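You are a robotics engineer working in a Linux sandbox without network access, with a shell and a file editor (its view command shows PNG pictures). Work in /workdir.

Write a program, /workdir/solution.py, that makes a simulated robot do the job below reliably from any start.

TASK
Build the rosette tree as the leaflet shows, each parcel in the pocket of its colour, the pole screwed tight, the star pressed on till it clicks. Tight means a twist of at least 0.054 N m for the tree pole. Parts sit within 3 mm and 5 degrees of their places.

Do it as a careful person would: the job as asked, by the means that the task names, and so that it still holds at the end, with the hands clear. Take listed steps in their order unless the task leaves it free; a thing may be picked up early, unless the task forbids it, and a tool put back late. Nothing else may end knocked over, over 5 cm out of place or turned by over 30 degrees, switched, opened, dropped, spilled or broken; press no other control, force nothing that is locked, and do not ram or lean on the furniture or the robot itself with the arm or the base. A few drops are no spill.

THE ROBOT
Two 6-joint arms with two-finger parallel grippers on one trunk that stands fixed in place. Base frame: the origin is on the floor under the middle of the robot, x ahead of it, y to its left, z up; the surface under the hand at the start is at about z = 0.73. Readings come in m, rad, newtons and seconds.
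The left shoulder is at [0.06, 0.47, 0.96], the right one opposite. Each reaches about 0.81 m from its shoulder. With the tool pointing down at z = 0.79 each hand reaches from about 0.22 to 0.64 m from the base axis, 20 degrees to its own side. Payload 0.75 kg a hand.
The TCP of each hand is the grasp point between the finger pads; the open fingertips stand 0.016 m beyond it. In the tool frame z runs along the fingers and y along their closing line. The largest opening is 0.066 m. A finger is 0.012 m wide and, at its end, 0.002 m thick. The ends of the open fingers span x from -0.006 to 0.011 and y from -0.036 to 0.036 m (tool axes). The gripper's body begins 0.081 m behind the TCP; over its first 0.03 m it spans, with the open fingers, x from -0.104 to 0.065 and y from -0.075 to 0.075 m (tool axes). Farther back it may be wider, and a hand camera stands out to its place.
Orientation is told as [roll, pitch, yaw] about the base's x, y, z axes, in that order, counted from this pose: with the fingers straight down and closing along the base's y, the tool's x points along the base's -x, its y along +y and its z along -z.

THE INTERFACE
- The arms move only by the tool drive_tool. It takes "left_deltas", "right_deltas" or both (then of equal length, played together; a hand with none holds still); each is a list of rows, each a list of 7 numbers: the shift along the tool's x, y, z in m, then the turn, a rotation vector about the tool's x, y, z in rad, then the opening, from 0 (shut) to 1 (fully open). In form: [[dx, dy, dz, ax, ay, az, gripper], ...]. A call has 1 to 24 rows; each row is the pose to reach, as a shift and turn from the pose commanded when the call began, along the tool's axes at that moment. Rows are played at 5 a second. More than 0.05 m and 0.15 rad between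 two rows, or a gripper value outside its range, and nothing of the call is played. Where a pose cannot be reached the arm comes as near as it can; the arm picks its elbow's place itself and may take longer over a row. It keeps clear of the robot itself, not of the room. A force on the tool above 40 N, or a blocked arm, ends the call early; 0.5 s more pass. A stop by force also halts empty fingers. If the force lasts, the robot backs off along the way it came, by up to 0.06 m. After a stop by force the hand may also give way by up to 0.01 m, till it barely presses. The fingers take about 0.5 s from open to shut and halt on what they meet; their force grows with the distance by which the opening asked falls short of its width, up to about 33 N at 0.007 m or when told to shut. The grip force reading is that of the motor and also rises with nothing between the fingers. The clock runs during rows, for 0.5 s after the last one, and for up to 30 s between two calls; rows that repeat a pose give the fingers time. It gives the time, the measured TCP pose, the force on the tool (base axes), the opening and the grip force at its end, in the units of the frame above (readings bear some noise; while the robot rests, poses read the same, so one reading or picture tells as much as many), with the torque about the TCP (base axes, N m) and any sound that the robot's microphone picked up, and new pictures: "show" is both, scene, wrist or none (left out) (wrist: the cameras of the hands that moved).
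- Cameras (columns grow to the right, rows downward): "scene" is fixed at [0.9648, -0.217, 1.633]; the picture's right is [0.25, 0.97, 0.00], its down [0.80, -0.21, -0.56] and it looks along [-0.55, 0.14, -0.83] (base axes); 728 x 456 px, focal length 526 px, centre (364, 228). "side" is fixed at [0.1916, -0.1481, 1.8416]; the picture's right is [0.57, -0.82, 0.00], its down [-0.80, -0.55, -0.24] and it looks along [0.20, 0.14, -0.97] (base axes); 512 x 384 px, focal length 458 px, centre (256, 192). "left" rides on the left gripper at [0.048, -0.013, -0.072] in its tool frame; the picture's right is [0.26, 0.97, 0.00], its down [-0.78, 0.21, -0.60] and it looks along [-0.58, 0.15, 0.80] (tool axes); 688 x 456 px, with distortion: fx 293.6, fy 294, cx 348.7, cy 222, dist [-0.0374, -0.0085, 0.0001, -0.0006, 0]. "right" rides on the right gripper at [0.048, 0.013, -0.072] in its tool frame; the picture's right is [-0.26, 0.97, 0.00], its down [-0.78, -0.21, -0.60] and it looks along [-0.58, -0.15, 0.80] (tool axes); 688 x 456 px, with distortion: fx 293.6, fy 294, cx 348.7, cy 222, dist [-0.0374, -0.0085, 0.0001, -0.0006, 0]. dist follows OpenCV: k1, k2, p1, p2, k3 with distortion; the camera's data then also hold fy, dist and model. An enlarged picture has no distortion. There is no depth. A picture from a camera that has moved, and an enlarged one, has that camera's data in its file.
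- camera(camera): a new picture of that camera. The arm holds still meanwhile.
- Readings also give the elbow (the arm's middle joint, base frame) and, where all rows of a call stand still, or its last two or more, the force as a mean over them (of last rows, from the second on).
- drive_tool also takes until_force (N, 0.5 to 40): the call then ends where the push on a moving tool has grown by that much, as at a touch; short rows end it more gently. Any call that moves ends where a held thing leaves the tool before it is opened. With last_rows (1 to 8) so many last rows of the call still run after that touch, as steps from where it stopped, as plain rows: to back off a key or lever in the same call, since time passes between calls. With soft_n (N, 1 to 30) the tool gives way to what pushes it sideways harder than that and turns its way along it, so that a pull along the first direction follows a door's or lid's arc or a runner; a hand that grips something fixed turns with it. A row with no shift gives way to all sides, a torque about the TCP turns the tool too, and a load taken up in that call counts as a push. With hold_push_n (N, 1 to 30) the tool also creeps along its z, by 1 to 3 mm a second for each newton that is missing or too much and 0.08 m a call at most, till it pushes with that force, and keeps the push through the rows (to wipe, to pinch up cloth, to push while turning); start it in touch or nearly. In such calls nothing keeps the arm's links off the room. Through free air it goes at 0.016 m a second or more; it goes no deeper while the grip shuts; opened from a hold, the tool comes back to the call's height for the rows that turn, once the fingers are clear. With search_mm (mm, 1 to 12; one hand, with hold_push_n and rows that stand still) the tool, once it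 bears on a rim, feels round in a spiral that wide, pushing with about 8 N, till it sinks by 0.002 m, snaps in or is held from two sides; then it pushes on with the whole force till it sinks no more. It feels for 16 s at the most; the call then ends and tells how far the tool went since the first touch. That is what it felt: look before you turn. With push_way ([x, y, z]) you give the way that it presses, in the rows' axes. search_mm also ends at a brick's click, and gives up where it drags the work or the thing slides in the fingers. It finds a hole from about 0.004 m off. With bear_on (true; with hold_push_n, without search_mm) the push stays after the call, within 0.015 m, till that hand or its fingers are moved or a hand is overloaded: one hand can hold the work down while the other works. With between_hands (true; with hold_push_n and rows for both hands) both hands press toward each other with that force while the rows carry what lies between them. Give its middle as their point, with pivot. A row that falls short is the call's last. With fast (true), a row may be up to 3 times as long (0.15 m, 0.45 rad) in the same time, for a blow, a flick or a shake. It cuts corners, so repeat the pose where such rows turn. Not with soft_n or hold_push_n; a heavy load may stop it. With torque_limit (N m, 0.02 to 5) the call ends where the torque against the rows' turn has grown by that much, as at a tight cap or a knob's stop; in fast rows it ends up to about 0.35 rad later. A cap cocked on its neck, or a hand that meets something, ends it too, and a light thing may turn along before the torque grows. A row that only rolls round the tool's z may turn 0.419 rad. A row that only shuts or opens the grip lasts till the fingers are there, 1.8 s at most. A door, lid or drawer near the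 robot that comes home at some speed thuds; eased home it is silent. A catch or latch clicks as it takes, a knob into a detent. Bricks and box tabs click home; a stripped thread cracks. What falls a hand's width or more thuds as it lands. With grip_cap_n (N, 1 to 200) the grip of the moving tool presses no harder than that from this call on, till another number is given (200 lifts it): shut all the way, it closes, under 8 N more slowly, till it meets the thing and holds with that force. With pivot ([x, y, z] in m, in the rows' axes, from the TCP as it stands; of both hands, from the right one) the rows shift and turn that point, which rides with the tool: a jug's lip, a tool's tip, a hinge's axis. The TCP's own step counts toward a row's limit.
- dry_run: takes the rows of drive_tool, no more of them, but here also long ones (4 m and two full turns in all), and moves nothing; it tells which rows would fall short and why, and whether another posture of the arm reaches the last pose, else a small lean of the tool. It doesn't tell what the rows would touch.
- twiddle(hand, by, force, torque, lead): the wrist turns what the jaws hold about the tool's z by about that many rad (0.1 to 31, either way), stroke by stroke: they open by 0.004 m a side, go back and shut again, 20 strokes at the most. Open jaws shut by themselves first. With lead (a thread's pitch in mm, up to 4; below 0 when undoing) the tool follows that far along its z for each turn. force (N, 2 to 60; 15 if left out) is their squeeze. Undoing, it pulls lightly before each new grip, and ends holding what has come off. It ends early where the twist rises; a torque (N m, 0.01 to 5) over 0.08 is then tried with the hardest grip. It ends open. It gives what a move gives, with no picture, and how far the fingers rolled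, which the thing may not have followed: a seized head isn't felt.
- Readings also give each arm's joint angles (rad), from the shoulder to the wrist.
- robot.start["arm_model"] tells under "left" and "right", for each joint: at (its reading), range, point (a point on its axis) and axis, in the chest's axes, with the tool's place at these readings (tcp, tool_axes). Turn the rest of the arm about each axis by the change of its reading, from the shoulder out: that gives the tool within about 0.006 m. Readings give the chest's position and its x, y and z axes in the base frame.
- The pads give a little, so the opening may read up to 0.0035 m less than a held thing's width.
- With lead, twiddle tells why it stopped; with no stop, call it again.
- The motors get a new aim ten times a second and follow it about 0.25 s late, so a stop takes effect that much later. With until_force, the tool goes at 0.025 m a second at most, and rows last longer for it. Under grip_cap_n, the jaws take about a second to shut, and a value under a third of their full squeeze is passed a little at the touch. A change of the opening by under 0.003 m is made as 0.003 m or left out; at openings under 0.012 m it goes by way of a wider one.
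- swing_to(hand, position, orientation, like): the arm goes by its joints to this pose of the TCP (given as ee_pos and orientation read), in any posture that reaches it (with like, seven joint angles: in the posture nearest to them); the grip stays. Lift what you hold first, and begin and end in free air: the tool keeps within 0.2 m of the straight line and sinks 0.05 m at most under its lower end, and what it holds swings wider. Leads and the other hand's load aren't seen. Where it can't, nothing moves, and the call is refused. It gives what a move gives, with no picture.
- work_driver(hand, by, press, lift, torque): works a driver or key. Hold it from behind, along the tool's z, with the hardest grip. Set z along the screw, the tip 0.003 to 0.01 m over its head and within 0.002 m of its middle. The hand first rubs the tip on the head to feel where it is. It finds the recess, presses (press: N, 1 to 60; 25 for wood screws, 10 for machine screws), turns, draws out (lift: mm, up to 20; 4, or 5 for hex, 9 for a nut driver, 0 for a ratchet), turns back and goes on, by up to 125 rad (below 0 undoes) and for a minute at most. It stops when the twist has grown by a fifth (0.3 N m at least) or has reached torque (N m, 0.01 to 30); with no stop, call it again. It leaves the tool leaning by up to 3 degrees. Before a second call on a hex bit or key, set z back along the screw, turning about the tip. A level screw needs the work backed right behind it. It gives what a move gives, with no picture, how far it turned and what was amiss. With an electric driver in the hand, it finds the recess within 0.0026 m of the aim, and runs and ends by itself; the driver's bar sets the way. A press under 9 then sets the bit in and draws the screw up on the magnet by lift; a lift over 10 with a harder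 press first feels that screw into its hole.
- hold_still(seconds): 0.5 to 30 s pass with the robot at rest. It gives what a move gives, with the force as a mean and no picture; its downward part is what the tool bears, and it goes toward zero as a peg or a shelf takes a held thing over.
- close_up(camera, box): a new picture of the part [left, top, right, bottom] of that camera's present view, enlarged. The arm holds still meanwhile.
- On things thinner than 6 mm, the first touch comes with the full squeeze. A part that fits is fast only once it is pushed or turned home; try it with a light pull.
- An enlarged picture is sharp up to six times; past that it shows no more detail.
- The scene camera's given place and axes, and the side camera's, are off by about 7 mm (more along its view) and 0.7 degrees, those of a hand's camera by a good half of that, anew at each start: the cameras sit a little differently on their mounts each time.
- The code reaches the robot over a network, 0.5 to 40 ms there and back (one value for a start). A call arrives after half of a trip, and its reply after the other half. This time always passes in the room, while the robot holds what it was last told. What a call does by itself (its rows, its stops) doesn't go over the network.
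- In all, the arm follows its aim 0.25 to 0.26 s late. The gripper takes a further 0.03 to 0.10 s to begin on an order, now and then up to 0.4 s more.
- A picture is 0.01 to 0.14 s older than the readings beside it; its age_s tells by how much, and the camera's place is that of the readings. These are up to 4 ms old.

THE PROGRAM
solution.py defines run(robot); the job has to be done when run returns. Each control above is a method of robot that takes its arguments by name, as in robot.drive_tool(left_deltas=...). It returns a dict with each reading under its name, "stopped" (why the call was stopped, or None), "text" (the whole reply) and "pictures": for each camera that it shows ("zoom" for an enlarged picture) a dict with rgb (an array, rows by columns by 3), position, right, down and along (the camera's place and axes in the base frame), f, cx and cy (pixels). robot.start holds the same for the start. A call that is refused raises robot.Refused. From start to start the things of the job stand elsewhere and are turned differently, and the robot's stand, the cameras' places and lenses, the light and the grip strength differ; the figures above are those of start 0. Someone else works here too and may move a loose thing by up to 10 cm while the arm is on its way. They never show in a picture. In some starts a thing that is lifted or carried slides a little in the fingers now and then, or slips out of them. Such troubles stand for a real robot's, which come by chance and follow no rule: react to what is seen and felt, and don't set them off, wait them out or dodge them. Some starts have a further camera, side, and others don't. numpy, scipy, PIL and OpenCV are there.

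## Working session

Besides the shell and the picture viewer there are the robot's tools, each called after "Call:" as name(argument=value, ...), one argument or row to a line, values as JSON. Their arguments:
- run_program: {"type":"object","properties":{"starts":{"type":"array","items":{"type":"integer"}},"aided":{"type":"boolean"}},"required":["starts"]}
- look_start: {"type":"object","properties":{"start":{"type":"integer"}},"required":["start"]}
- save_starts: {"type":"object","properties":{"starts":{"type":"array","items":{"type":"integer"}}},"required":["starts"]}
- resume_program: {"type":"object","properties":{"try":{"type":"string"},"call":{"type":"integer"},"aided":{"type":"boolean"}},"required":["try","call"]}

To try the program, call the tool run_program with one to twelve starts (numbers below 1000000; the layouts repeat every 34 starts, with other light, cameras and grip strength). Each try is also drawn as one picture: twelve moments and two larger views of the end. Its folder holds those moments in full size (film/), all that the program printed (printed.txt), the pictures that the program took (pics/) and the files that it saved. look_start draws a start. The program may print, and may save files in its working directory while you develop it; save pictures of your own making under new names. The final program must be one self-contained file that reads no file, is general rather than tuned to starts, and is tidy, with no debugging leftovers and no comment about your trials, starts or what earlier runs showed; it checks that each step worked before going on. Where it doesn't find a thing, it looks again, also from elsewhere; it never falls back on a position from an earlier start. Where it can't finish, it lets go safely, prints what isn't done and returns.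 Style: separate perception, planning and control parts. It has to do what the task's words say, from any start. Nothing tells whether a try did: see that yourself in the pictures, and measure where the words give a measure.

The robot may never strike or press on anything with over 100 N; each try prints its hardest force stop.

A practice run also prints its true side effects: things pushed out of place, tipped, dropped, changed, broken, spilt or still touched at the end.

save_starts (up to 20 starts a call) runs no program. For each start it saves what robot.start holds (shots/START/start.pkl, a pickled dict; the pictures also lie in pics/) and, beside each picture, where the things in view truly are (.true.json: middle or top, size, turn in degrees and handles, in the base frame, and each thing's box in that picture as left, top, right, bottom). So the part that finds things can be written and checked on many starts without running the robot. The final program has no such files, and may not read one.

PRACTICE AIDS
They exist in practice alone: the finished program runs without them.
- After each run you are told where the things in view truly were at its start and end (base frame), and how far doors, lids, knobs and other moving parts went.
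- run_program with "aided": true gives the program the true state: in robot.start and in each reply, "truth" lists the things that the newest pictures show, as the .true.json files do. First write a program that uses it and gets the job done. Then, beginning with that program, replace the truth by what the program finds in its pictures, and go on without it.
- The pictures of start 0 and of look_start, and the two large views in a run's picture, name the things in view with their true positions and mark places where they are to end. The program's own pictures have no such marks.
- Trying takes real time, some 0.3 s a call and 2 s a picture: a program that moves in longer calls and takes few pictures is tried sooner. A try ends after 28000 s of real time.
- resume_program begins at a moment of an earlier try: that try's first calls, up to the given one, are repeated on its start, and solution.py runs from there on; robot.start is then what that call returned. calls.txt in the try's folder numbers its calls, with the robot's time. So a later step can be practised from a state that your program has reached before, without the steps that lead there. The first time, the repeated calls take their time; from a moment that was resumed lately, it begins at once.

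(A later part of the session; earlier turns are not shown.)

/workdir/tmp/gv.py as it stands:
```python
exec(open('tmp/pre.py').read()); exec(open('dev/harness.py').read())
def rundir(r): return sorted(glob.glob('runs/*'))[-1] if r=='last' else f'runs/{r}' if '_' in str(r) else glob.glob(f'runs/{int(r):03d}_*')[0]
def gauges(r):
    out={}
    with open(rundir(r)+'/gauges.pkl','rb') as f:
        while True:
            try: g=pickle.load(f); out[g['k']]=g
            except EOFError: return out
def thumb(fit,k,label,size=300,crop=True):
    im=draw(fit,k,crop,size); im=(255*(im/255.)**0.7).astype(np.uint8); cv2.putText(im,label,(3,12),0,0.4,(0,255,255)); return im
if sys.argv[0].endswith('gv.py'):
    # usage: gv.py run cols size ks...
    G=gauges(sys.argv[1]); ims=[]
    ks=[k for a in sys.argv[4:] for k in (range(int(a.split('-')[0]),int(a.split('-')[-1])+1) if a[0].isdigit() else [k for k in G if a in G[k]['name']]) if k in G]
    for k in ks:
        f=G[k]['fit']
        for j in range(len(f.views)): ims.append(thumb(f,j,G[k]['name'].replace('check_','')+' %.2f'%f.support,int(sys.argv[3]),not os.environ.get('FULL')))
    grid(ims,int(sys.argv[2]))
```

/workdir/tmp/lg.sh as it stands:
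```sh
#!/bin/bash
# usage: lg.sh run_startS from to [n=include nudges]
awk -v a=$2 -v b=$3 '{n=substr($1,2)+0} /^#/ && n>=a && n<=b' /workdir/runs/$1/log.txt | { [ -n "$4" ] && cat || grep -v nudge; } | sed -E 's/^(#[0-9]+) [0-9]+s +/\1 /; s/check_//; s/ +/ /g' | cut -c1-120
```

Call:
run_program(
  starts=[1,2,4,6,7,9,18,5],
)

```text
start 1: the program ran to its end; ended at 1501 s after 1185 calls; force stops 0; side effects: none; picture: runs/042_start1/film.png
truly, at the start (base frame, m): red toy parcel middle [0.565, -0.138, 0.751], turned 140.0 degrees; blue toy parcel middle [0.38, -0.04, 0.751], turned 21.0 degrees; red toy parcel middle [0.561, -0.069, 0.751], turned -109.0 degrees; blue toy parcel middle [0.269, -0.233, 0.751], turned -56.0 degrees; tree trunk middle [0.576, 0.016, 0.764], turned 20.0 degrees; giant green rosette middle [0.525, 0.226, 0.751], turned -2.0 degrees; red spacer bead middle [0.263, 0.142, 0.744], turned 93.0 degrees; huge cream rosette middle [0.497, -0.458, 0.751], turned -18.0 degrees; red spacer bead middle [0.381, 0.114, 0.744], turned -124.0 degrees; large green rosette middle [0.442, -0.267, 0.75], turned -90.0 degrees; red spacer bead middle [0.354, 0.158, 0.744], turned -21.0 degrees; medium cream rosette middle [0.442, 0.04, 0.75], turned -90.0 degrees; red spacer bead middle [0.283, -0.119, 0.744], turned -120.0 degrees; small green rosette middle [0.277, -0.437, 0.75], turned -110.0 degrees; red spacer bead middle [0.331, -0.037, 0.744], turned -118.0 degrees; little cream rosette middle [0.387, 0.317, 0.74], turned -56.0 degrees
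truly, at the end (base frame, m): red toy parcel middle [0.507, -0.146, 0.765], turned 179.0 degrees; blue toy parcel middle [0.508, -0.075, 0.765], turned -1.0 degrees; red toy parcel middle [0.437, -0.074, 0.765], turned -1.0 degrees; blue toy parcel middle [0.436, -0.145, 0.765], turned 179.0 degrees; tree trunk middle [0.472, -0.11, 0.786], turned -9.0 degrees; giant green rosette middle [0.525, 0.226, 0.751], turned -2.0 degrees; red spacer bead middle [0.263, 0.142, 0.744], turned 93.0 degrees; huge cream rosette middle [0.497, -0.459, 0.75], turned -18.0 degrees; red spacer bead middle [0.381, 0.114, 0.744], turned -124.0 degrees; large green rosette middle [0.442, -0.267, 0.75], turned -90.0 degrees; red spacer bead middle [0.354, 0.158, 0.744], turned -21.0 degrees; medium cream rosette middle [0.442, 0.04, 0.75], turned -90.0 degrees; red spacer bead middle [0.283, -0.119, 0.744], turned -120.0 degrees; small green rosette middle [0.277, -0.437, 0.75], turned -111.0 degrees; red spacer bead middle [0.331, -0.037, 0.744], turned -118.0 degrees; little cream rosette middle [0.387, 0.317, 0.74], turned -56.0 degrees
#537 T: the brown trunk does not sit in its place
#549 T: the brown trunk does not sit in its place
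#648 T: there is no way to bring the brown trunk
#658 T: the brown trunk does not sit in its place
#764 T: the brown trunk is not where it was seen
#776 T: the brown trunk does not sit in its place
#862 T: there is no way to bring the brown trunk
#872 T: the brown trunk does not sit in its place
#953 T: there is no way to bring the brown trunk
#963 T: the brown trunk does not sit in its place
#1064 T: there is no way to bring the brown trunk
#1074 T: the brown trunk does not sit in its place
#1175 T: there is no way to bring the brown trunk
#1185 T: the brown trunk does not sit in its place
ABORT
calls 1185 real 2129s

start 2: the program ran to its end; ended at 1503 s after 1438 calls; force stops 0; side effects: none; picture: runs/042_start2/film.png
truly, at the start (base frame, m): red toy parcel middle [0.304, -0.143, 0.751], turned -95.0 degrees; blue toy parcel middle [0.337, 0.058, 0.751], turned 92.0 degrees; red toy parcel middle [0.341, -0.006, 0.751], turned 98.0 degrees; blue toy parcel middle [0.611, -0.047, 0.751], turned -10.0 degrees; tree trunk middle [0.627, 0.187, 0.764], turned -17.0 degrees; giant green rosette middle [0.635, 0.319, 0.751], turned -116.0 degrees; red spacer bead middle [0.349, 0.302, 0.744], turned 139.0 degrees; huge cream rosette middle [0.601, -0.336, 0.751], turned 57.0 degrees; red spacer bead middle [0.473, 0.343, 0.74], turned 124.0 degrees; large green rosette middle [0.492, -0.167, 0.75], turned -90.0 degrees; red spacer bead middle [0.49, 0.411, 0.735], turned 88.0 degrees; medium cream rosette middle [0.492, 0.14, 0.75], turned -90.0 degrees; red spacer bead middle [0.412, 0.045, 0.744], turned -90.0 degrees; small green rosette middle [0.444, -0.352, 0.75], turned -143.0 degrees; red spacer bead middle [0.354, 0.103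, 0.744], turned -29.0 degrees; little cream rosette middle [0.316, 0.17, 0.749], turned 178.0 degrees
truly, at the end (base frame, m): red toy parcel middle [0.559, -0.046, 0.765], turned -90.0 degrees; blue toy parcel middle [0.487, -0.045, 0.765], turned 0.0 degrees; red toy parcel middle [0.485, 0.027, 0.765], turned 90.0 degrees; blue toy parcel middle [0.611, -0.047, 0.751], turned -10.0 degrees; tree trunk middle [0.627, 0.187, 0.764], turned -17.0 degrees; giant green rosette middle [0.635, 0.319, 0.751], turned -116.0 degrees; red spacer bead middle [0.349, 0.302, 0.744], turned 139.0 degrees; huge cream rosette middle [0.601, -0.336, 0.751], turned 57.0 degrees; red spacer bead middle [0.473, 0.343, 0.74], turned 124.0 degrees; large green rosette middle [0.492, -0.167, 0.75], turned -90.0 degrees; red spacer bead middle [0.49, 0.411, 0.735], turned 88.0 degrees; medium cream rosette middle [0.492, 0.14, 0.75], turned -90.0 degrees; red spacer bead middle [0.412, 0.045, 0.744], turned -90.0 degrees; small green rosette middle [0.444, -0.352, 0.75], turned -143.0 degrees; red spacer bead middle [0.354, 0.103, 0.744], turned -29.0 degrees; little cream rosette middle [0.316, 0.17, 0.749], turned 178.0 degrees
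#222 T: there is no way to bring the blue parcel
#320 T: there is no way to bring the blue parcel
#418 T: there is no way to bring the blue parcel
#500 T: there is no way to bring the blue parcel
#582 T: there is no way to bring the blue parcel
#680 T: there is no way to bring the blue parcel
#778 T: there is no way to bring the blue parcel
#870 T: there is no way to bring the blue parcel
#968 T: there is no way to bring the blue parcel
#1066 T: there is no way to bring the blue parcel
#1162 T: there is no way to bring the blue parcel
#1260 T: there is no way to bring the blue parcel
#1358 T: there is no way to bring the blue parcel
#1438 T: there is no way to bring the blue parcel
ABORT
calls 1438 real 1881s

start 4: the program ran to its end; ended at 1545 s after 1576 calls; force stops 0; side effects: none; picture: runs/042_start4/film.png
truly, at the start (base frame, m): red toy parcel middle [0.278, -0.178, 0.751], turned -133.0 degrees; blue toy parcel middle [0.282, -0.124, 0.751], turned 13.0 degrees; red toy parcel middle [0.378, -0.165, 0.751], turned -109.0 degrees; blue toy parcel middle [0.321, -0.228, 0.751], turned 67.0 degrees; tree trunk middle [0.63, 0.119, 0.764], turned 156.0 degrees; giant green rosette middle [0.532, 0.102, 0.751], turned -90.0 degrees; red spacer bead middle [0.298, 0.171, 0.744], turned -7.0 degrees; huge cream rosette middle [0.564, -0.487, 0.751], turned -60.0 degrees; red spacer bead middle [0.366, 0.246, 0.735], turned 133.0 degrees; large green rosette middle [0.442, -0.317, 0.75], turned -90.0 degrees; red spacer bead middle [0.35, 0.047, 0.744], turned 17.0 degrees; medium cream rosette middle [0.442, -0.01, 0.75], turned -90.0 degrees; red spacer bead middle [0.325, -0.112, 0.744], turned 172.0 degrees; small green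 rosette middle [0.299, -0.425, 0.75], turned -74.0 degrees; red spacer bead middle [0.367, -0.037, 0.744], turned 31.0 degrees; little cream rosette middle [0.373, 0.136, 0.749], turned 147.0 degrees
truly, at the end (base frame, m): red toy parcel middle [0.507, -0.196, 0.765], turned 90.0 degrees; blue toy parcel middle [0.437, -0.196, 0.765], turned -90.0 degrees; red toy parcel middle [0.435, -0.124, 0.765], turned -90.0 degrees; blue toy parcel middle [0.508, -0.125, 0.765], turned 90.0 degrees; tree trunk middle [0.63, 0.119, 0.764], turned 156.0 degrees; giant green rosette middle [0.532, 0.102, 0.751], turned -90.0 degrees; red spacer bead middle [0.298, 0.171, 0.744], turned -7.0 degrees; huge cream rosette middle [0.564, -0.487, 0.751], turned -60.0 degrees; red spacer bead middle [0.366, 0.246, 0.735], turned 133.0 degrees; large green rosette middle [0.442, -0.317, 0.75], turned -90.0 degrees; red spacer bead middle [0.35, 0.047, 0.744], turned 17.0 degrees; medium cream rosette middle [0.442, -0.01, 0.75], turned -90.0 degrees; red spacer bead middle [0.325, -0.112, 0.744], turned 172.0 degrees; small green rosette middle [0.299, -0.425, 0.75], turned -74.0 degrees; red spacer bead middle [0.367, -0.037, 0.744], turned 31.0 degrees; little cream rosette middle [0.373, 0.136, 0.749], turned 147.0 degrees
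#176 T: the blue parcel is not where it was seen
#447 T: the pole does not stand in the base
#549 T: there is no way to bring the wooden pole
#631 T: there is no way to bring the wooden pole
#713 T: there is no way to bring the wooden pole
#811 T: there is no way to bring the wooden pole
#909 T: there is no way to bring the wooden pole
#1001 T: there is no way to bring the wooden pole
#1099 T: there is no way to bring the wooden pole
#1197 T: there is no way to bring the wooden pole
#1293 T: there is no way to bring the wooden pole
#1396 T: the wooden pole is not where it was seen
#1496 T: there is no way to bring the wooden pole
#1576 T: there is no way to bring the wooden pole
ABORT
calls 1576 real 1918s

start 6: the program ran to its end; ended at 1500 s after 1289 calls; force stops 0; side effects: none; picture: runs/042_start6/film.png
truly, at the start (base frame, m): red toy parcel middle [0.413, -0.203, 0.751], turned -59.0 degrees; blue toy parcel middle [0.379, -0.14, 0.751], turned 172.0 degrees; red toy parcel middle [0.325, -0.133, 0.751], turned 25.0 degrees; blue toy parcel middle [0.345, -0.203, 0.751], turned -112.0 degrees; tree trunk middle [0.62, -0.057, 0.764], turned -116.0 degrees; giant green rosette middle [0.611, 0.173, 0.751], turned -107.0 degrees; red spacer bead middle [0.443, 0.131, 0.744], turned 127.0 degrees; huge cream rosette middle [0.504, -0.478, 0.751], turned 0.0 degrees; red spacer bead middle [0.384, 0.17, 0.744], turned 82.0 degrees; large green rosette middle [0.498, -0.331, 0.75], turned 127.0 degrees; red spacer bead middle [0.316, 0.179, 0.744], turned 52.0 degrees; medium cream rosette middle [0.492, -0.01, 0.75], turned -90.0 degrees; red spacer bead middle [0.392, -0.056, 0.744], turned -126.0 degrees; small green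 rosette middle [0.391, -0.501, 0.75], turned -91.0 degrees; red spacer bead middle [0.616, -0.112, 0.744], turned 28.0 degrees; little cream rosette middle [0.459, 0.214, 0.745], turned -73.0 degrees
truly, at the end (base frame, m): red toy parcel middle [0.488, -0.123, 0.765], turned 179.0 degrees; blue toy parcel middle [0.559, -0.125, 0.765], turned 179.0 degrees; red toy parcel middle [0.557, -0.196, 0.765], turned -91.0 degrees; blue toy parcel middle [0.487, -0.195, 0.765], turned -91.0 degrees; tree trunk middle [0.522, -0.16, 0.786], turned -57.0 degrees; giant green rosette middle [0.523, -0.16, 0.814], turned 151.0 degrees; red spacer bead middle [0.443, 0.131, 0.744], turned 127.0 degrees; huge cream rosette middle [0.504, -0.478, 0.751], turned 0.0 degrees; red spacer bead middle [0.384, 0.17, 0.744], turned 82.0 degrees; large green rosette middle [0.498, -0.331, 0.75], turned 127.0 degrees; red spacer bead middle [0.316, 0.179, 0.744], turned 52.0 degrees; medium cream rosette middle [0.492, -0.01, 0.75], turned -90.0 degrees; red spacer bead middle [0.392, -0.056, 0.744], turned -126.0 degrees; small green rosette middle [0.391, -0.501, 0.75], turned -92.0 degrees; red spacer bead middle [0.349, 0.092, 0.744], turned 99.0 degrees; little cream rosette middle [0.459, 0.215, 0.745], turned -73.0 degrees
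#655 T: the giant green rosette does not sit in its place
#666 T: the giant green rosette does not sit in its place
#764 T: there is no way to bring the giant green rosette
#773 T: the giant green rosette does not sit in its place
#873 T: there is no way to bring the giant green rosette
#882 T: the giant green rosette does not sit in its place
#966 T: there is no way to bring the giant green rosette
#975 T: the giant green rosette does not sit in its place
#1059 T: there is no way to bring the giant green rosette
#1068 T: the giant green rosette does not sit in its place
#1168 T: there is no way to bring the giant green rosette
#1177 T: the giant green rosette does not sit in its place
#1277 T: there is no way to bring the giant green rosette
#1286 T: the giant green rosette does not sit in its place
ABORT
calls 1286 real 2082s

start 7: the program ran to its end; ended at 1909 s after 1526 calls; force stops 0; side effects: tr rosette is still touched; picture: runs/042_start7/film.png
truly, at the start (base frame, m): red toy parcel middle [0.366, -0.262, 0.751], turned -96.0 degrees; blue toy parcel middle [0.3, -0.115, 0.751], turned 164.0 degrees; red toy parcel middle [0.422, -0.169, 0.751], turned -17.0 degrees; blue toy parcel middle [0.573, -0.392, 0.751], turned 177.0 degrees; tree trunk middle [0.617, -0.148, 0.764], turned 73.0 degrees; giant green rosette middle [0.605, 0.131, 0.751], turned -115.0 degrees; red spacer bead middle [0.429, 0.144, 0.74], turned 167.0 degrees; huge cream rosette middle [0.609, -0.564, 0.75], turned 175.0 degrees; red spacer bead middle [0.358, 0.132, 0.744], turned -113.0 degrees; large green rosette middle [0.492, -0.367, 0.75], turned -90.0 degrees; red spacer bead middle [0.378, 0.053, 0.744], turned -9.0 degrees; medium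 cream rosette middle [0.492, -0.06, 0.75], turned -90.0 degrees; red spacer bead middle [0.361, -0.219, 0.744], turned -117.0 degrees; small green rosette middle [0.424, -0.566, 0.748], turned -87.0 degrees; red spacer bead middle [0.39, -0.098, 0.744], turned -127.0 degrees; little cream rosette middle [0.447, 0.08, 0.749], turned -90.0 degrees
truly, at the end (base frame, m): red toy parcel middle [0.487, -0.174, 0.765], turned 179.0 degrees; blue toy parcel middle [0.486, -0.245, 0.765], turned 179.0 degrees; red toy parcel middle [0.558, -0.247, 0.765], turned -1.0 degrees; blue toy parcel middle [0.559, -0.175, 0.765], turned 179.0 degrees; tree trunk middle [0.522, -0.209, 0.786], turned 113.0 degrees; giant green rosette middle [0.522, -0.21, 0.814], turned -142.0 degrees; red spacer bead middle [0.429, 0.145, 0.739], turned 164.0 degrees; huge cream rosette middle [0.522, -0.21, 0.839], turned 164.0 degrees; large green rosette middle [0.522, -0.21, 0.864], turned -113.0 degrees; red spacer bead middle [0.522, -0.209, 0.93], turned -98.0 degrees; medium cream rosette middle [0.521, -0.21, 0.889], turned -98.0 degrees; red spacer bead middle [0.522, -0.21, 0.905], turned -74.0 degrees; small green rosette middle [0.521, -0.21, 0.915], turned -73.0 degrees; red spacer bead middle [0.522, -0.209, 0.831], turned -158.0 degrees; little cream rosette middle [0.525, -0.226, 1.018], turned -67.0 degrees; red spacer bead middle [0.522, -0.209, 0.88], turned -159.0 degrees
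#649 T: the red bead does not go onto the pole
#682 T: the red bead does not sit in its place
#798 T: the red bead does not go onto the pole
#879 T: the large green rosette does not go onto the pole
#897 T: the large green rosette does not sit well in the hand
#914 T: the large green rosette does not sit well in the hand
#941 T: the large green rosette does not go onto the pole
#987 T: the left arm finds no place to look from
#1107 T: the medium cream rosette has tipped in the hand
#1232 T: the small green rosette has tipped in the hand
#1370 T: the little cream rosette does not go onto the pole
#1372 T: the little cream rosette is not in the hand
#1380 T: the little cream rosette is not where it was seen
#1504 T: the left arm finds no place to look from
ABORT
calls 1504 real 3030s

start 9: the program ran to its end; ended at 1717 s after 1403 calls; force stops 0; side effects: none; picture: runs/042_start9/film.png
truly, at the start (base frame, m): red toy parcel middle [0.363, -0.123, 0.751], turned -87.0 degrees; blue toy parcel middle [0.29, 0.048, 0.751], turned 27.0 degrees; red toy parcel middle [0.355, 0.052, 0.751], turned -77.0 degrees; blue toy parcel middle [0.361, -0.247, 0.751], turned 113.0 degrees; tree trunk middle [0.525, 0.049, 0.764], turned 171.0 degrees; giant green rosette middle [0.56, 0.269, 0.751], turned -113.0 degrees; red spacer bead middle [0.309, 0.263, 0.744], turned 103.0 degrees; huge cream rosette middle [0.518, -0.436, 0.748], turned -173.0 degrees; red spacer bead middle [0.432, 0.357, 0.735], turned -63.0 degrees; large green rosette middle [0.442, -0.217, 0.75], turned -90.0 degrees; red spacer bead middle [0.256, 0.132, 0.744], turned 53.0 degrees; medium cream rosette middle [0.378, 0.153, 0.75], turned 150.0 degrees; red spacer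 bead middle [0.362, -0.005, 0.744], turned -90.0 degrees; small green rosette middle [0.383, -0.42, 0.747], turned 13.0 degrees; red spacer bead middle [0.362, -0.06, 0.744], turned -90.0 degrees; little cream rosette middle [0.402, 0.261, 0.749], turned -91.0 degrees
truly, at the end (base frame, m): red toy parcel middle [0.438, -0.024, 0.765], turned -91.0 degrees; blue toy parcel middle [0.436, -0.095, 0.765], turned -1.0 degrees; red toy parcel middle [0.508, -0.097, 0.765], turned 179.0 degrees; blue toy parcel middle [0.509, -0.025, 0.765], turned 179.0 degrees; tree trunk middle [0.472, -0.059, 0.786], turned 82.0 degrees; giant green rosette middle [0.473, -0.059, 0.814], turned -144.0 degrees; huge cream rosette middle [0.473, -0.06, 0.859], turned -129.0 degrees; red spacer bead middle [0.473, -0.059, 0.831], turned -126.0 degrees; large green rosette middle [0.442, -0.217, 0.75], turned -90.0 degrees; red spacer bead middle [0.256, 0.132, 0.744], turned 53.0 degrees; medium cream rosette middle [0.378, 0.153, 0.75], turned 150.0 degrees; red spacer bead middle [0.362, -0.005, 0.744], turned -90.0 degrees; small green rosette middle [0.383, -0.42, 0.747], turned 12.0 degrees; red spacer bead middle [0.473, -0.059, 0.851], turned -39.0 degrees; little cream rosette middle [0.402, 0.261, 0.749], turned -91.0 degrees; red spacer bead middle [0.534, -0.22, 0.744], turned -155.0 degrees
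#655 T: the red bead does not sit in its place
#666 T: the red bead does not sit in its place
#818 T: the red bead is not where it was seen
#829 T: the red bead is not where it was seen
#1033 T: the huge cream rosette has tipped in the hand
#1049 T: the huge cream rosette has tipped in the hand
#1088 T: the huge cream rosette does not sit in its place
#1098 T: the huge cream rosette does not sit in its place
#1183 T: there is no way to bring the huge cream rosette
#1192 T: the huge cream rosette does not sit in its place
#1276 T: there is no way to bring the huge cream rosette
#1285 T: the huge cream rosette does not sit in its place
#1386 T: there is no way to bring the huge cream rosette
#1395 T: the huge cream rosette does not sit in its place
ABORT
calls 1395 real 2332s

start 18: the program ran to its end; ended at 1255 s after 1342 calls; force stops 1, the hardest at 40 N; side effects: none; picture: runs/042_start18/film.png
truly, at the start (base frame, m): red toy parcel middle [0.354, -0.067, 0.751], turned -88.0 degrees; blue toy parcel middle [0.42, 0.133, 0.751], turned 157.0 degrees; red toy parcel middle [0.376, 0.042, 0.751], turned -147.0 degrees; blue toy parcel middle [0.458, -0.041, 0.751], turned 131.0 degrees; tree trunk middle [0.625, 0.15, 0.764], turned 153.0 degrees; giant green rosette middle [0.718, 0.347, 0.751], turned 161.0 degrees; red spacer bead middle [0.419, 0.304, 0.744], turned -75.0 degrees; huge cream rosette middle [0.638, -0.302, 0.751], turned -2.0 degrees; red spacer bead middle [0.459, 0.26, 0.744], turned -50.0 degrees; large green rosette middle [0.542, -0.117, 0.75], turned -90.0 degrees; red spacer bead middle [0.567, 0.369, 0.744], turned -82.0 degrees; medium cream rosette middle [0.54, 0.282, 0.75], turned 78.0 degrees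; red spacer bead middle [0.364, 0.127, 0.744], turned 170.0 degrees; small green rosette middle [0.491, -0.336, 0.746], turned -178.0 degrees; red spacer bead middle [0.478, 0.068, 0.744], turned -60.0 degrees; little cream rosette middle [0.433, 0.446, 0.74], turned -126.0 degrees
truly, at the end (base frame, m): red toy parcel middle [0.608, 0.004, 0.765], turned 90.0 degrees; blue toy parcel middle [0.607, 0.076, 0.765], turned -90.0 degrees; red toy parcel middle [0.536, 0.075, 0.765], turned -90.0 degrees; blue toy parcel middle [0.535, 0.004, 0.765], turned 180.0 degrees; tree trunk middle [0.625, 0.15, 0.764], turned 154.0 degrees; giant green rosette middle [0.718, 0.347, 0.751], turned 161.0 degrees; red spacer bead middle [0.419, 0.304, 0.744], turned -75.0 degrees; huge cream rosette middle [0.638, -0.302, 0.751], turned -2.0 degrees; red spacer bead middle [0.459, 0.26, 0.744], turned -50.0 degrees; large green rosette middle [0.542, -0.117, 0.75], turned -90.0 degrees; red spacer bead middle [0.567, 0.369, 0.744], turned -82.0 degrees; medium cream rosette middle [0.54, 0.282, 0.75], turned 78.0 degrees; red spacer bead middle [0.364, 0.127, 0.744], turned 170.0 degrees; small green rosette middle [0.491, -0.336, 0.746], turned -178.0 degrees; red spacer bead middle [0.478, 0.068, 0.744], turned -60.0 degrees; little cream rosette middle [0.433, 0.446, 0.74], turned -126.0 degrees
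#289 T: the right arm did not get there: stopped in row 2 (right hand): the force on the tool passed its limit at 40 N
#290 T: the red parcel cannot be brought on as it is held
#387 T: the wooden pole cannot be brought on as it is held
#403 T: the wooden pole is not where it was seen
#501 T: there is no way to bring the wooden pole
#599 T: there is no way to bring the wooden pole
#681 T: there is no way to bring the wooden pole
#761 T: there is no way to bring the wooden pole
#859 T: there is no way to bring the wooden pole
#957 T: there is no way to bring the wooden pole
#1049 T: there is no way to bring the wooden pole
#1147 T: there is no way to bring the wooden pole
#1245 T: there is no way to bring the wooden pole
#1341 T: there is no way to bring the wooden pole
ABORT
calls 1341 real 1573s

start 5: the program ran to its end; ended at 1738 s after 1667 calls; force stops 0; side effects: none; picture: runs/042_start5/film.png
truly, at the start (base frame, m): red toy parcel middle [0.36, -0.136, 0.751], turned 157.0 degrees; blue toy parcel middle [0.276, 0.049, 0.751], turned -32.0 degrees; red toy parcel middle [0.569, -0.052, 0.751], turned -116.0 degrees; blue toy parcel middle [0.545, -0.234, 0.751], turned 135.0 degrees; tree trunk middle [0.567, 0.004, 0.764], turned -104.0 degrees; giant green rosette middle [0.532, 0.202, 0.751], turned -90.0 degrees; red spacer bead middle [0.443, 0.367, 0.735], turned 123.0 degrees; huge cream rosette middle [0.571, -0.416, 0.749], turned -99.0 degrees; red spacer bead middle [0.367, 0.095, 0.744], turned 81.0 degrees; large green rosette middle [0.442, -0.217, 0.75], turned -90.0 degrees; red spacer bead middle [0.251, 0.173, 0.744], turned -5.0 degrees; medium cream rosette middle [0.442, 0.09, 0.75], turned -90.0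 degrees; red spacer bead middle [0.256, -0.035, 0.744], turned -129.0 degrees; small green rosette middle [0.395, -0.4, 0.75], turned 68.0 degrees; red spacer bead middle [0.302, -0.008, 0.744], turned -50.0 degrees; little cream rosette middle [0.328, 0.219, 0.749], turned 49.0 degrees
truly, at the end (base frame, m): red toy parcel middle [0.436, -0.024, 0.765], turned -90.0 degrees; blue toy parcel middle [0.435, -0.097, 0.765], turned -90.0 degrees; red toy parcel middle [0.508, -0.096, 0.765], turned 180.0 degrees; blue toy parcel middle [0.507, -0.025, 0.765], turned 0.0 degrees; tree trunk middle [0.567, 0.004, 0.764], turned -104.0 degrees; giant green rosette middle [0.532, 0.202, 0.751], turned -90.0 degrees; red spacer bead middle [0.443, 0.367, 0.735], turned 123.0 degrees; huge cream rosette middle [0.571, -0.417, 0.749], turned -99.0 degrees; red spacer bead middle [0.367, 0.095, 0.744], turned 81.0 degrees; large green rosette middle [0.442, -0.217, 0.75], turned -90.0 degrees; red spacer bead middle [0.251, 0.173, 0.744], turned -5.0 degrees; medium cream rosette middle [0.442, 0.09, 0.75], turned -90.0 degrees; red spacer bead middle [0.256, -0.035, 0.744], turned -129.0 degrees; small green rosette middle [0.395, -0.4, 0.75], turned 68.0 degrees; red spacer bead middle [0.302, -0.008, 0.744], turned -50.0 degrees; little cream rosette middle [0.328, 0.219, 0.749], turned 49.0 degrees
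#112 T: the red bead is not in the hand
#497 T: the pole does not stand in the base
#599 T: there is no way to bring the wooden pole
#686 T: the wooden pole is not where it was seen
#774 T: the wooden pole is not where it was seen
#879 T: the wooden pole is not where it was seen
#984 T: the wooden pole is not where it was seen
#1083 T: the wooden pole is not where it was seen
#1183 T: there is no way to bring the wooden pole
#1281 T: there is no way to bring the wooden pole
#1382 T: the wooden pole is not where it was seen
#1482 T: there is no way to bring the wooden pole
#1585 T: the wooden pole is not where it was seen
#1667 T: there is no way to bring the wooden pole
ABORT
calls 1667 real 2107s
```

```bash
cd /workdir; tmp/lg.sh 042_start1 440 560; echo ----; tmp/lg.sh 042_start6 590 670; echo ----; tmp/lg.sh 042_start9 610 670; grep -h END runs/042*/log.txt
```

```text
#444 grip 0.0064 33.1
#448 g55 base BASE n1 sup 0.90 d [0.1 -0.0 0.0] [-0.0 0.0 -0.2]
#448 GAP -0.20
#453 grip 0.0067 33.7
#457 g56 base BASE n1 sup 0.93 d [0.0 -0.0 0.0] [0.0 -0.0 -0.0]
#457 GAP -0.20
#462 grip 0.0067 32.7
#466 g57 base BASE n1 sup 0.92 d [-0.0 0.0 -0.0] [-0.0 0.0 0.0]
#466 GAP -0.20
#471 grip 0.0067 32.9
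#473 resisted
#476 g58 base BASE n1 sup 0.92 d [-0.1 -0.1 0.0] [-0.0 -0.0 0.1]
#476 GAP -0.20
#477 ERRAND brown trunk right lean 0.92 cost 0.5 at [573.1 20.6 764.1] 
#485 g59 lying TRUNK n1 sup 0.82 d [1.2 0.9 0.2] [-0.0 0.0 3.7]
#490 g60 lying TRUNK n2 sup 0.85 d [-0.4 0.2 0.2] [-0.1 0.0 3.3]
#498 grip 0.0252 12.1
#501 g61 held TRUNK n1 sup 0.97 d [0.6 -1.4 0.7] [0.8 -0.7 -0.0]
#501 DELIVER brown trunk 4
#506 g62 held TRUNK n1 sup 0.92 d [-0.0 0.0 -0.2] [-0.1 0.3 -0.0]
#518 g63 hovering TRUNK n2 sup 0.69 d [0.9 1.2 2.1] [0.4 -0.8 0.3]
#518 g64 hovering POLE_TOP n2 sup 0.55 d [-0.2 0.4 -3.0] [0.0 0.0 -0.0]
#531 g65 held TRUNK n1 sup 0.94 d [-0.0 0.2 0.5] [-0.1 0.5 0.0]
#537 g66 lying TRUNK n1 sup 0.88 d [-0.2 0.5 3.1] [0.4 -0.6 -1.3]
#537 TROUBLE the brown trunk does not sit in its place
#537 RECOVER
#549 g67 lying TRUNK n2 sup 0.67 d [0.5 0.8 4.0] [-0.1 -0.1 1.8]
#549 TROUBLE the brown trunk does not sit in its place
----
#591 g76 held ROSETTE n1 sup 0.63 d [0.1 0.0 0.3] [1.4 1.0 -0.0]
#601 g77 lying ROSETTE n1 sup 0.67 d [-0.3 -1.8 -0.0] [2.8 0.2 0.8]
#601 ERRAND giant green rosette right lean 0.92 cost 0.1 at [330.2 -152.5 744.5] 
#608 g78 lying ROSETTE n1 sup 0.72 d [-2.2 -0.1 1.0] [-1.7 -0.2 4.1]
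#613 g79 lying ROSETTE n2 sup 0.67 d [0.1 1.1 -0.5] [0.3 -0.3 -0.2]
#619 grip 0.0217 1.1
#622 g80 held ROSETTE n1 sup 0.67 d [0.2 -0.2 -0.2] [-2.3 1.8 -0.0]
#622 DELIVER giant green rosette 4
#629 g81 held ROSETTE n1 sup 0.80 d [0.9 0.5 -1.3] [-10.0 6.0 -0.3]
#638 g82 hovering ROSETTE n2 sup 0.94 d [1.0 -1.5 3.4] [12.0 -7.3 0.3]
#638 g83 hovering POLE_TOP n2 sup 0.73 d [1.7 0.5 0.6] [-0.0 0.0 0.0]
#649 g84 held ROSETTE n1 sup 0.65 d [-0.4 0.4 1.1] [-2.6 1.7 -0.0]
#655 g85 lying ROSETTE n1 sup 0.74 d [-0.7 0.2 4.0] [1.1 -0.1 0.9]
#655 TROUBLE the giant green rosette does not sit in its place
#655 RECOVER
#666 g86 lying ROSETTE n2 sup 0.75 d [0.2 0.0 4.0] [0.1 -0.3 1.2]
#666 TROUBLE the giant green rosette does not sit in its place
----
#616 grip 0.0211 15.5
#619 g81 held BEAD n1 sup 0.90 d [-0.0 -0.1 -0.5] [-0.0 -0.2 0.0]
#619 DELIVER red bead 4
#625 g82 held BEAD n1 sup 0.97 d [0.2 0.1 0.1] [-0.2 -0.0 0.0]
#637 g83 hovering BEAD n2 sup 0.65 d [-2.3 -0.6 1.2] [4.8 0.2 -0.1]
#637 g84 hovering POLE_TOP n2 sup 0.71 d [-0.3 1.3 1.2] [0.0 0.0 -0.0]
#649 g85 held BEAD n1 sup 0.88 d [-0.2 0.5 0.0] [-4.7 -0.3 0.1]
#655 g86 lying BEAD n1 sup 0.78 d [-0.0 1.2 3.7] [-0.1 -0.0 -0.6]
#655 TROUBLE the red bead does not sit in its place
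#655 RECOVER
#666 g87 lying BEAD n2 sup 0.72 d [0.6 0.5 3.4] [0.4 -1.0 -0.7]
#666 TROUBLE the red bead does not sit in its place
#1185 2129s END rss 282
#1341 1573s END rss 291
#1438 1881s END rss 293
#1576 1918s END rss 293
#1667 2107s END rss 291
#1286 2082s END rss 289
#1504 3030s END rss 285
#1395 2332s END rss 284
```

```bash
cd /workdir && tmp/lg.sh 042_start4 370 450 n; echo ----; tmp/lg.sh 042_start5 430 500 n
```

```text
#371 g36 held POLE n1 sup 0.69 d [0.2 -0.4 -1.7] [0.3 -0.3 0.0]
#371 DELIVER wooden pole 8
#375 g37 held POLE n1 sup 0.73 d [0.0 -0.0 0.1] [0.1 -0.0 0.0]
#386 g38 base BASE n2 sup 0.63 d [0.5 0.2 -0.7] [0.3 -0.3 -0.0]
#386 g39 hanging_pole POLE_FOOT n2 sup 0.85 d [1.3 -2.3 0.3] [0.2 0.1 -0.0]
#387 nudge [1.9 0.8 1.7] F [-5.7 -4.7 6.7]
#388 nudge [1.7 0.2 1.7] F [3.3 1.7 3.7]
#389 nudge [-1.5 1.4 0.3] F [-1. 0.8 5.2]
#390 nudge [0.6 -1.8 -0.7] F [-8.2 -5.6 5. ]
#391 nudge [0.8 0.6 0.9] F [ 4.7 3.6 -8.9]
#392 nudge [0.0 0.2 0.4] F [ 3.2 1.9 -3.8]
#393 nudge [1.3 -0.7 1.5] F [-4.8 -4.4 7.4]
#394 nudge [1.3 1.1 3.2] F [-6.1 -4.5 9.4]
#395 nudge [2.8 2.1 5.6] F [-7.9 -4.3 9.6]
#396 g40 base BASE n1 sup 0.78 d [1.8 -2.8 -1.3] [-0.1 0.0 0.2]
#396 GAP 6.40
#398 nudge [-0.1 0.2 0.0] F [ 4. 2.2 -2.1]
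#399 nudge [1.0 1.1 1.7] F [-9. -4.2 5.6]
#400 nudge [0.5 0.1 0.3] F [1.3 2. 3.1]
#401 nudge [-0.4 0.3 -0.2] F [ 5.9 3.9 -6. ]
#402 nudge [-0.2 0.2 -0.0] F [1.9 3. 0. ]
#403 nudge [0.3 0.7 1.7] F [-7.3 -4.8 8.1]
#404 nudge [1.8 2.1 4.3] F [-7.2 -4.2 9.3]
#405 nudge [2.6 2.9 6.8] F [-1.4 0.4 10.6]
#406 g41 base BASE n1 sup 0.77 d [-0.2 0.1 -0.1] [-0.0 0.0 -0.0]
#406 GAP 7.80
#408 nudge [0.6 1.2 1.6] F [ 6.4 5.3 -7.5]
#409 nudge [1.2 0.0 1.2] F [2.5 1.1 4.5]
#410 nudge [-0.2 -0.1 0.0] F [ 1.5 -0.6 6.3]
#411 nudge [0.2 0.6 1.9] F [-7.6 -5.4 8.9]
#412 nudge [1.0 1.3 4.3] F [-7.4 -4.1 10.6]
#413 nudge [2.7 2.8 6.8] F [-7. -2.7 11.3]
#414 g42 base BASE n1 sup 0.75 d [-0.0 -0.0 -0.0] [-0.0 0.0 0.0]
#414 GAP 8.50
#416 nudge [0.2 0.0 0.1] F [-6.4 -6. 3.5]
#417 nudge [-0.4 0.5 0.5] F [-8.1 -3.5 7.4]
#418 nudge [0.6 -0.8 -0.0] F [-6.7 -5.2 5.9]
#419 nudge [0.7 0.1 -0.6] F [1.7 1.2 6.3]
#420 nudge [0.0 -1.1 -0.6] F [ 9.4 4.8 -11.6]
#421 nudge [-0.3 0.7 0.3] F [-1.5 -0.6 5.8]
#422 nudge [-0.5 -0.0 -0.5] F [-0.6 0.5 -3.2]
#423 nudge [1.0 0.1 1.9] F [-6.9 -5.1 8.8]
#424 nudge [1.9 1.2 4.4] F [-7.3 -3.9 8.6]
#425 nudge [2.8 2.2 6.9] F [-3.7 -3.5 8.9]
#426 g43 base BASE n1 sup 0.74 d [0.2 -0.0 0.1] [0.0 -0.0 -0.0]
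#426 GAP 8.50
#428 nudge [2.3 -0.9 1.6] F [ 9.2 4.3 -6.4]
#429 nudge [0.2 -0.5 -0.5] F [ 0.9 -0.7 6.3]
#430 nudge [0.5 -0.4 0.2] F [-7. -7.3 4.3]
#431 nudge [-0.7 0.7 0.2] F [1.9 2.7 2.8]
#432 nudge [-0.6 0.2 -0.1] F [-2.6 -0.5 2.6]
#433 nudge [1.0 -0.6 0.5] F [-2.3 -3.4 -2.7]
#434 nudge [0.0 0.2 0.1] F [2.3 0.7 6.5]
#435 nudge [0.3 0.1 1.0] F [-7.1 -4.8 8.9]
#436 nudge [0.9 1.0 3.4] F [-6.7 -5.2 9.6]
#437 nudge [2.3 2.0 5.9] F [-7.8 -3.7 9.6]
#438 g44 base BASE n1 sup 0.74 d [-0.0 0.0 0.1] [0.0 0.0 0.0]
#438 GAP 4.10
#442 g45 base BASE n1 sup 0.76 d [0.2 0.2 0.0] [0.0 0.0 -0.1]
#442 GAP 3.90
#444 nudge [-1.0 1.0 0.7] F [-8.1 -4.8 6. ]
#445 nudge [-0.3 0.6 0.5] F [-8.3 -4. 5.4]
#446 nudge [-0.4 0.3 -0.9] F [ 2.1 3.7 -6.4]
#447 grip 0.0 0.0
#447 TROUBLE the pole does not stand in the base
#447 RECOVER
----
#430 nudge [-0.5 -0.0 -1.3] F [ 3.6 3.5 -5.7]
#431 nudge [-0.9 -0.6 -0.1] F [ 0.6 0.4 -5.7]
#432 nudge [-0.2 0.3 -0.0] F [ 9.2 10.9 -0.7]
#433 nudge [-0.2 0.9 -0.1] F [0.3 0.8 5.7]
#434 nudge [0.2 -0.8 -1.0] F [-5.6 -5.1 3. ]
#435 nudge [0.8 0.9 0.9] F [1.8 0.1 3.3]
#437 g44 held PARCEL n1 sup 0.85 d [0.5 0.1 -0.0] [-0.0 -0.1 -0.0]
#442 g45 lying PARCEL n1 sup 0.99 d [1.2 1.3 0.3] [-0.1 0.1 -0.1]
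#442 ERRAND wooden pole right lean 1.4 cost 0.0 at [553.7 -168.3 754.1] 
#447 g46 lying POLE n1 sup 0.96 d [0.9 0.6 0.1] [0.4 -0.0 -0.5]
#450 nudge [-2.5 -0.8 -0.5] F [-10.3 -6.5 5.8]
#452 g47 lying POLE n2 sup 0.95 d [-1.8 -0.6 -1.4] [-0.2 0.2 -15.3]
#453 nudge [-1.2 -0.6 -0.1] F [-8.3 -7. 6.9]
#454 nudge [-0.8 0.2 -0.8] F [-9.4 -5.2 7.1]
#455 nudge [0.0 -0.2 -0.3] F [-10.6 -5.1 6.5]
#458 grip 0.0089 14.5
#461 g48 held POLE n1 sup 0.72 d [0.1 -0.2 0.3] [-0.1 0.0 0.0]
#461 DELIVER wooden pole 8
#465 g49 held POLE n1 sup 0.82 d [-0.2 0.3 -1.5] [0.4 -0.5 0.1]
#476 g50 base BASE n2 sup 0.66 d [-0.3 1.8 1.7] [0.3 -0.1 0.2]
#476 g51 hanging_pole POLE_FOOT n2 sup 0.76 d [2.1 -2.0 -0.3] [-0.9 0.1 -0.0]
#477 nudge [2.5 -0.3 1.2] F [2.5 1. 5.8]
#478 nudge [0.0 0.4 0.5] F [4.6 1.6 5.5]
#479 nudge [-1.1 0.5 -0.4] F [-0.9 1.8 4.9]
#480 nudge [0.3 -0.3 0.1] F [ 2.3 3.4 -0.2]
#481 nudge [0.5 1.0 0.4] F [-8.6 -7.9 6. ]
#482 nudge [0.8 -0.3 -0.4] F [0.6 2.2 5.4]
#483 nudge [0.1 0.5 0.5] F [4.7 2.2 5.2]
#484 g52 base BASE n1 sup 0.86 d [3.7 -2.9 -1.2] [-0.3 0.1 -0.2]
#484 GAP 3.10
#488 g53 base BASE n1 sup 0.71 d [-0.3 -0.1 0.1] [-0.0 0.0 -0.1]
#488 GAP 3.10
#490 nudge [-0.5 -0.6 0.9] F [-9.9 -7. 5.3]
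#491 nudge [0.3 -0.4 0.2] F [-7.4 -7.2 4.6]
#492 nudge [-0.4 1.1 1.0] F [ 8. 4.3 -8.3]
#493 nudge [-2.1 0.1 -0.7] F [3.3 3.3 3.7]
#494 nudge [-0.9 -0.1 -1.1] F [-10.1 -6.2 5.8]
#495 nudge [0.5 -0.6 1.3] F [-0.2 -0.5 -8.3]
#496 nudge [-0.0 0.2 1.1] F [-7.7 -4.9 5.9]
#497 grip 0.0 14.0
#497 TROUBLE the pole does not stand in the base
#497 RECOVER
```

```bash
cd /workdir && cat tmp/gm.py; python3 tmp/gm.py 6 300 042_start1:63,64,66,67 042_start6:82,83,85 042_start5:50,51,52
```

```text
exec(open('tmp/gv.py').read())
# usage: gm.py cols size run:k,k,k ...
ims=[]
for a in sys.argv[3:]:
    r,ks=a.split(':'); G=gauges(r)
    for k in ks.split(','):
        full=k.endswith('f'); k=int(k.rstrip('f')); f=G[k]['fit']
        for j in range(len(f.views)): ims.append(thumb(f,j,r[-2:]+' '+G[k]['name'].replace('check_','')+' %.2f'%f.support,int(sys.argv[2]),not full))
grid(ims,int(sys.argv[1]))
```

View /workdir/tmp/a.png

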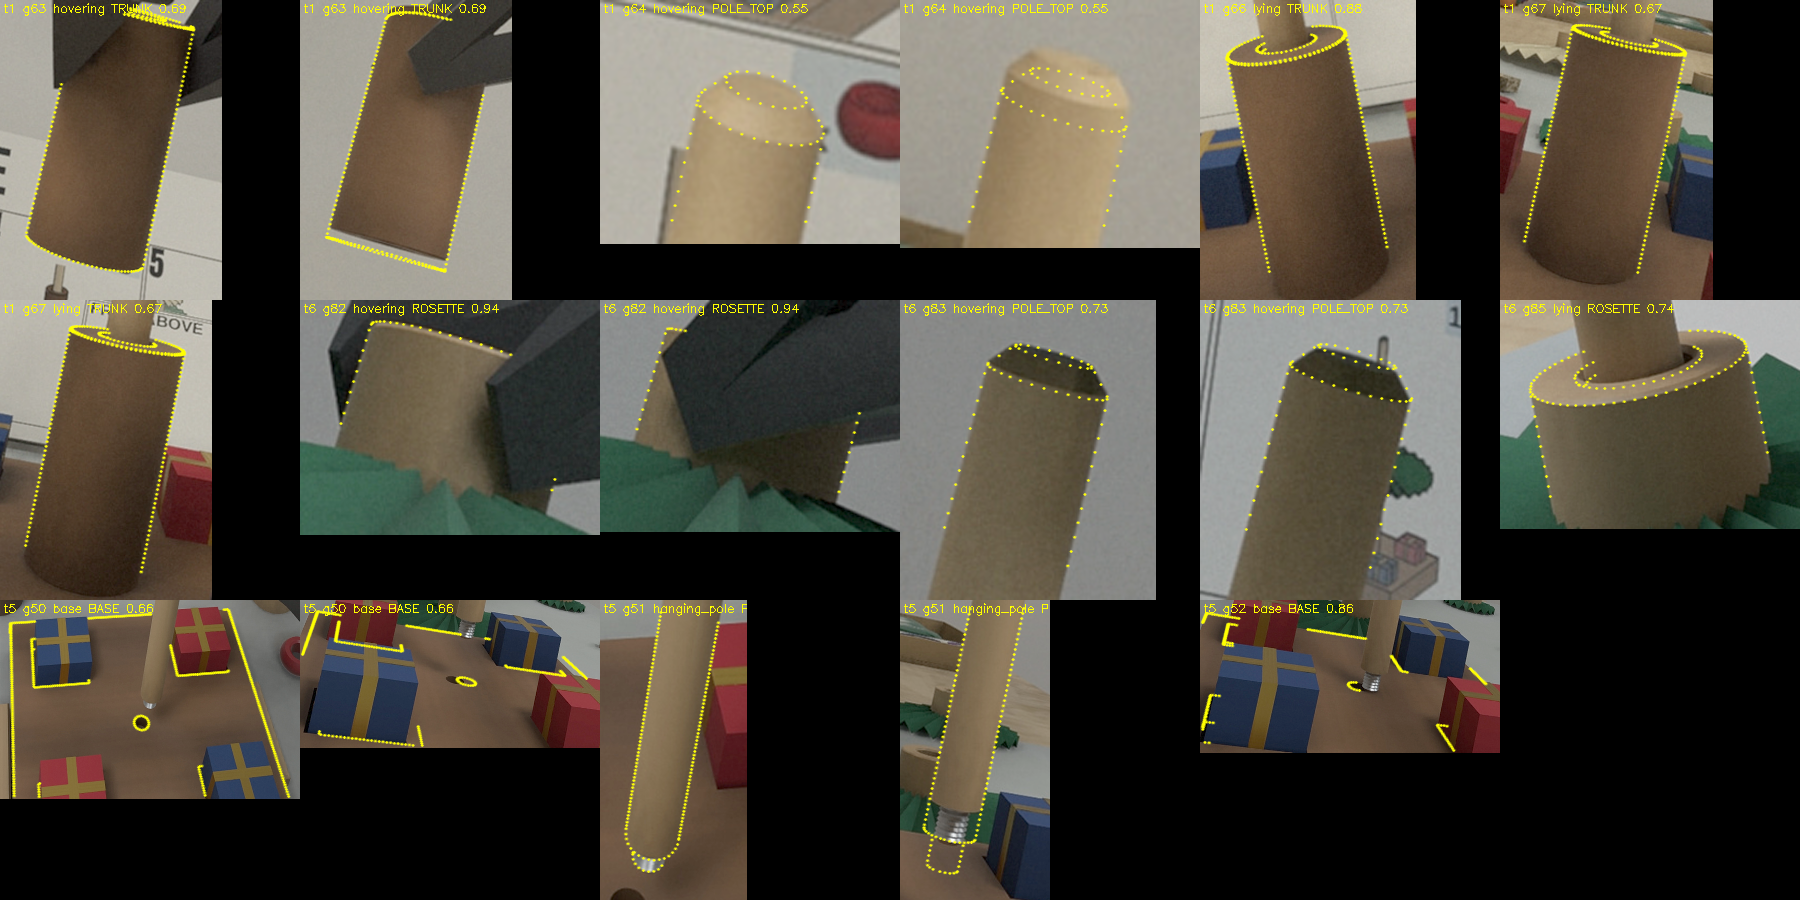

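```bash
cd /workdir && tmp/lg.sh 042_start18 262 404 | cut -c1-110; grep -E '^#(28[5-9]|290) ' runs/042_start18/calls.log | cut -c1-330; for s in 1 6 7 9; do grep -h GAP runs/042_start$s/log.txt | awk '{printf "%s ", $4}'; echo; done
```

```text
#273 g34 held PARCEL n1 sup 0.77 d [-0.0 -0.6 1.5] [0.3 0.5 -0.4]
#276 g35 held PARCEL n1 sup 0.84 d [-1.4 -1.0 0.1] [4.8 -4.9 0.1]
#276 g36 base BASE n1 sup 0.85 d [-0.0 0.1 0.1] [0.1 -0.0 -0.0]
#284 g37 held PARCEL n1 sup 0.91 d [0.1 0.1 -0.0] [-0.0 -0.1 0.1]
#287 g38 held PARCEL n1 sup 0.87 d [-0.1 -0.4 -0.4] [5.1 -5.2 -0.1]
#287 g39 base BASE n1 sup 0.77 d [0.4 -0.1 -0.2] [-0.0 0.0 -0.1]
#289 TROUBLE the right arm did not get there: stopped in row 2 (right hand): the force on the tool passed its 
#289 RECOVER
#290 DELIVER red parcel 3
#290 TROUBLE the red parcel cannot be brought on as it is held
#290 RECOVER
#294 g40 held PARCEL n1 sup 0.90 d [-0.0 -0.1 0.3] [-0.1 0.0 -0.1]
#303 g41 lying PARCEL n1 sup 0.97 d [-1.6 -0.9 0.4] [0.1 0.1 -0.3]
#303 ERRAND red parcel left lean 0.8 cost 8.7 at [415.9 83.6 751.8] 
#310 g42 lying PARCEL n1 sup 0.86 d [1.2 1.5 -0.2] [-0.1 0.1 -0.3]
#315 g43 lying PARCEL n2 sup 0.88 d [-0.0 0.0 0.2] [0.1 -0.1 0.0]
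#324 grip 0.0357 6.9
#327 g44 held PARCEL n1 sup 0.76 d [0.4 -0.8 -0.3] [-0.2 0.1 -0.4]
#327 DELIVER red parcel 4
#331 g45 held PARCEL n1 sup 0.77 d [0.1 0.0 0.2] [-0.0 -0.0 -0.2]
#334 g46 held PARCEL n1 sup 0.79 d [-0.0 -0.2 0.1] [-0.1 0.0 -0.0]
#334 g47 base BASE n1 sup 0.99 d [0.9 0.6 0.5] [-0.1 -0.0 -0.2]
#346 g48 held PARCEL n1 sup 0.60 d [0.2 0.0 3.4] [0.2 -0.5 0.5]
#349 g49 held PARCEL n1 sup 0.89 d [0.2 0.2 -3.5] [-2.4 -2.6 -0.6]
#349 g50 base BASE n1 sup 0.99 d [0.4 0.4 -0.1] [-0.1 -0.0 -0.2]
#361 g51 held PARCEL n1 sup 0.76 d [-0.2 -0.6 0.1] [-0.0 -0.0 0.1]
#366 g52 lying PARCEL n1 sup 0.97 d [0.9 0.3 -0.2] [-0.1 -0.0 0.2]
#366 ERRAND wooden pole right lean 1.4 cost 3.3 at [651.5 -66.6 755.5] 
#373 g53 lying POLE n1 sup 0.95 d [1.3 -1.9 0.8] [0.6 -0.1 3.9]
#378 g54 lying POLE n2 sup 0.97 d [-2.0 -0.1 -1.4] [0.2 -0.4 17.3]
#384 grip 0.0086 20.3
#387 g55 held POLE n1 sup 0.76 d [-20.5 -4.7 1.6] [1.6 -8.7 -0.3]
#387 DELIVER wooden pole 8
#387 TROUBLE the wooden pole cannot be brought on as it is held
#387 RECOVER
#390 g56 held POLE n1 sup 0.76 d [-0.0 0.2 4.9] [-0.2 -0.2 0.0]
#403 g57 lying POLE n1 sup 0.27 d [-12.1 30.7 -1.1] [-5.3 -1.0 -0.6]
#403 TROUBLE the wooden pole is not where it was seen
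#403 RECOVER
#285 drive_tool {'right_deltas': 2} | t: 316.7 ; right joints allow a turn about the tool's z of: [3.142, -2.793]
#286 drive_tool {'right_deltas': 1} | t: 317.4 ; right joints allow a turn about the tool's z of: [3.142, -2.793]
#287 close_up {'camera': 'right', 'box': [134, 47, 554, 325]} | 1.57 times; it has an f, cx and cy of its own
#288 drive_tool {'right_deltas': 2} | t: 320.3 ; right joints allow a turn about the tool's z of: [3.142, -2.793] ; stops so far: 1, the hardest at 40 N ; stopped in row 2 (right hand): the force on the tool passed its limit at 40 N (the readings are from after the stop); the commanded pose is now the measured one
#289 swing_to {'hand': 'right', 'position': [0.6095696726286475, 0.0032830228096750597, 0.849080932023119], 'orientation': [0.056424939084851355, -0.7065056743346356, 0.7399873653832868], 'like': [0.685773339917446 | t: 321.0 ; stops so far: 1, the hardest at 40 N
#290 drive_tool {'right_deltas': 3} | t: 322.2 ; right joints allow a turn about the tool's z of: [3.142, -2.793] ; stops so far: 1, the hardest at 40 N
3.30 3.30 3.20 2.90 2.70 2.50 2.20 1.90 1.50 1.50 1.10 0.80 0.60 0.20 -0.20 -0.20 -0.20 -0.20 -0.20 -0.20 
3.10 2.70 2.70 2.50 2.10 2.00 1.70 1.40 1.20 1.00 0.70 0.50 -0.20 -0.20 0.00 -0.20 -0.20 -0.20 
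3.20 2.70 2.40 2.40 2.00 1.90 1.70 1.40 1.10 1.00 0.70 0.50 -0.20 -0.20 -0.20 -0.20 -0.20 -0.20 
3.10 2.70 2.30 2.30 2.10 2.00 1.70 1.50 1.40 1.10 0.80 0.50 -0.20 -0.20 -0.20 -0.20 -0.20 -0.20 
```

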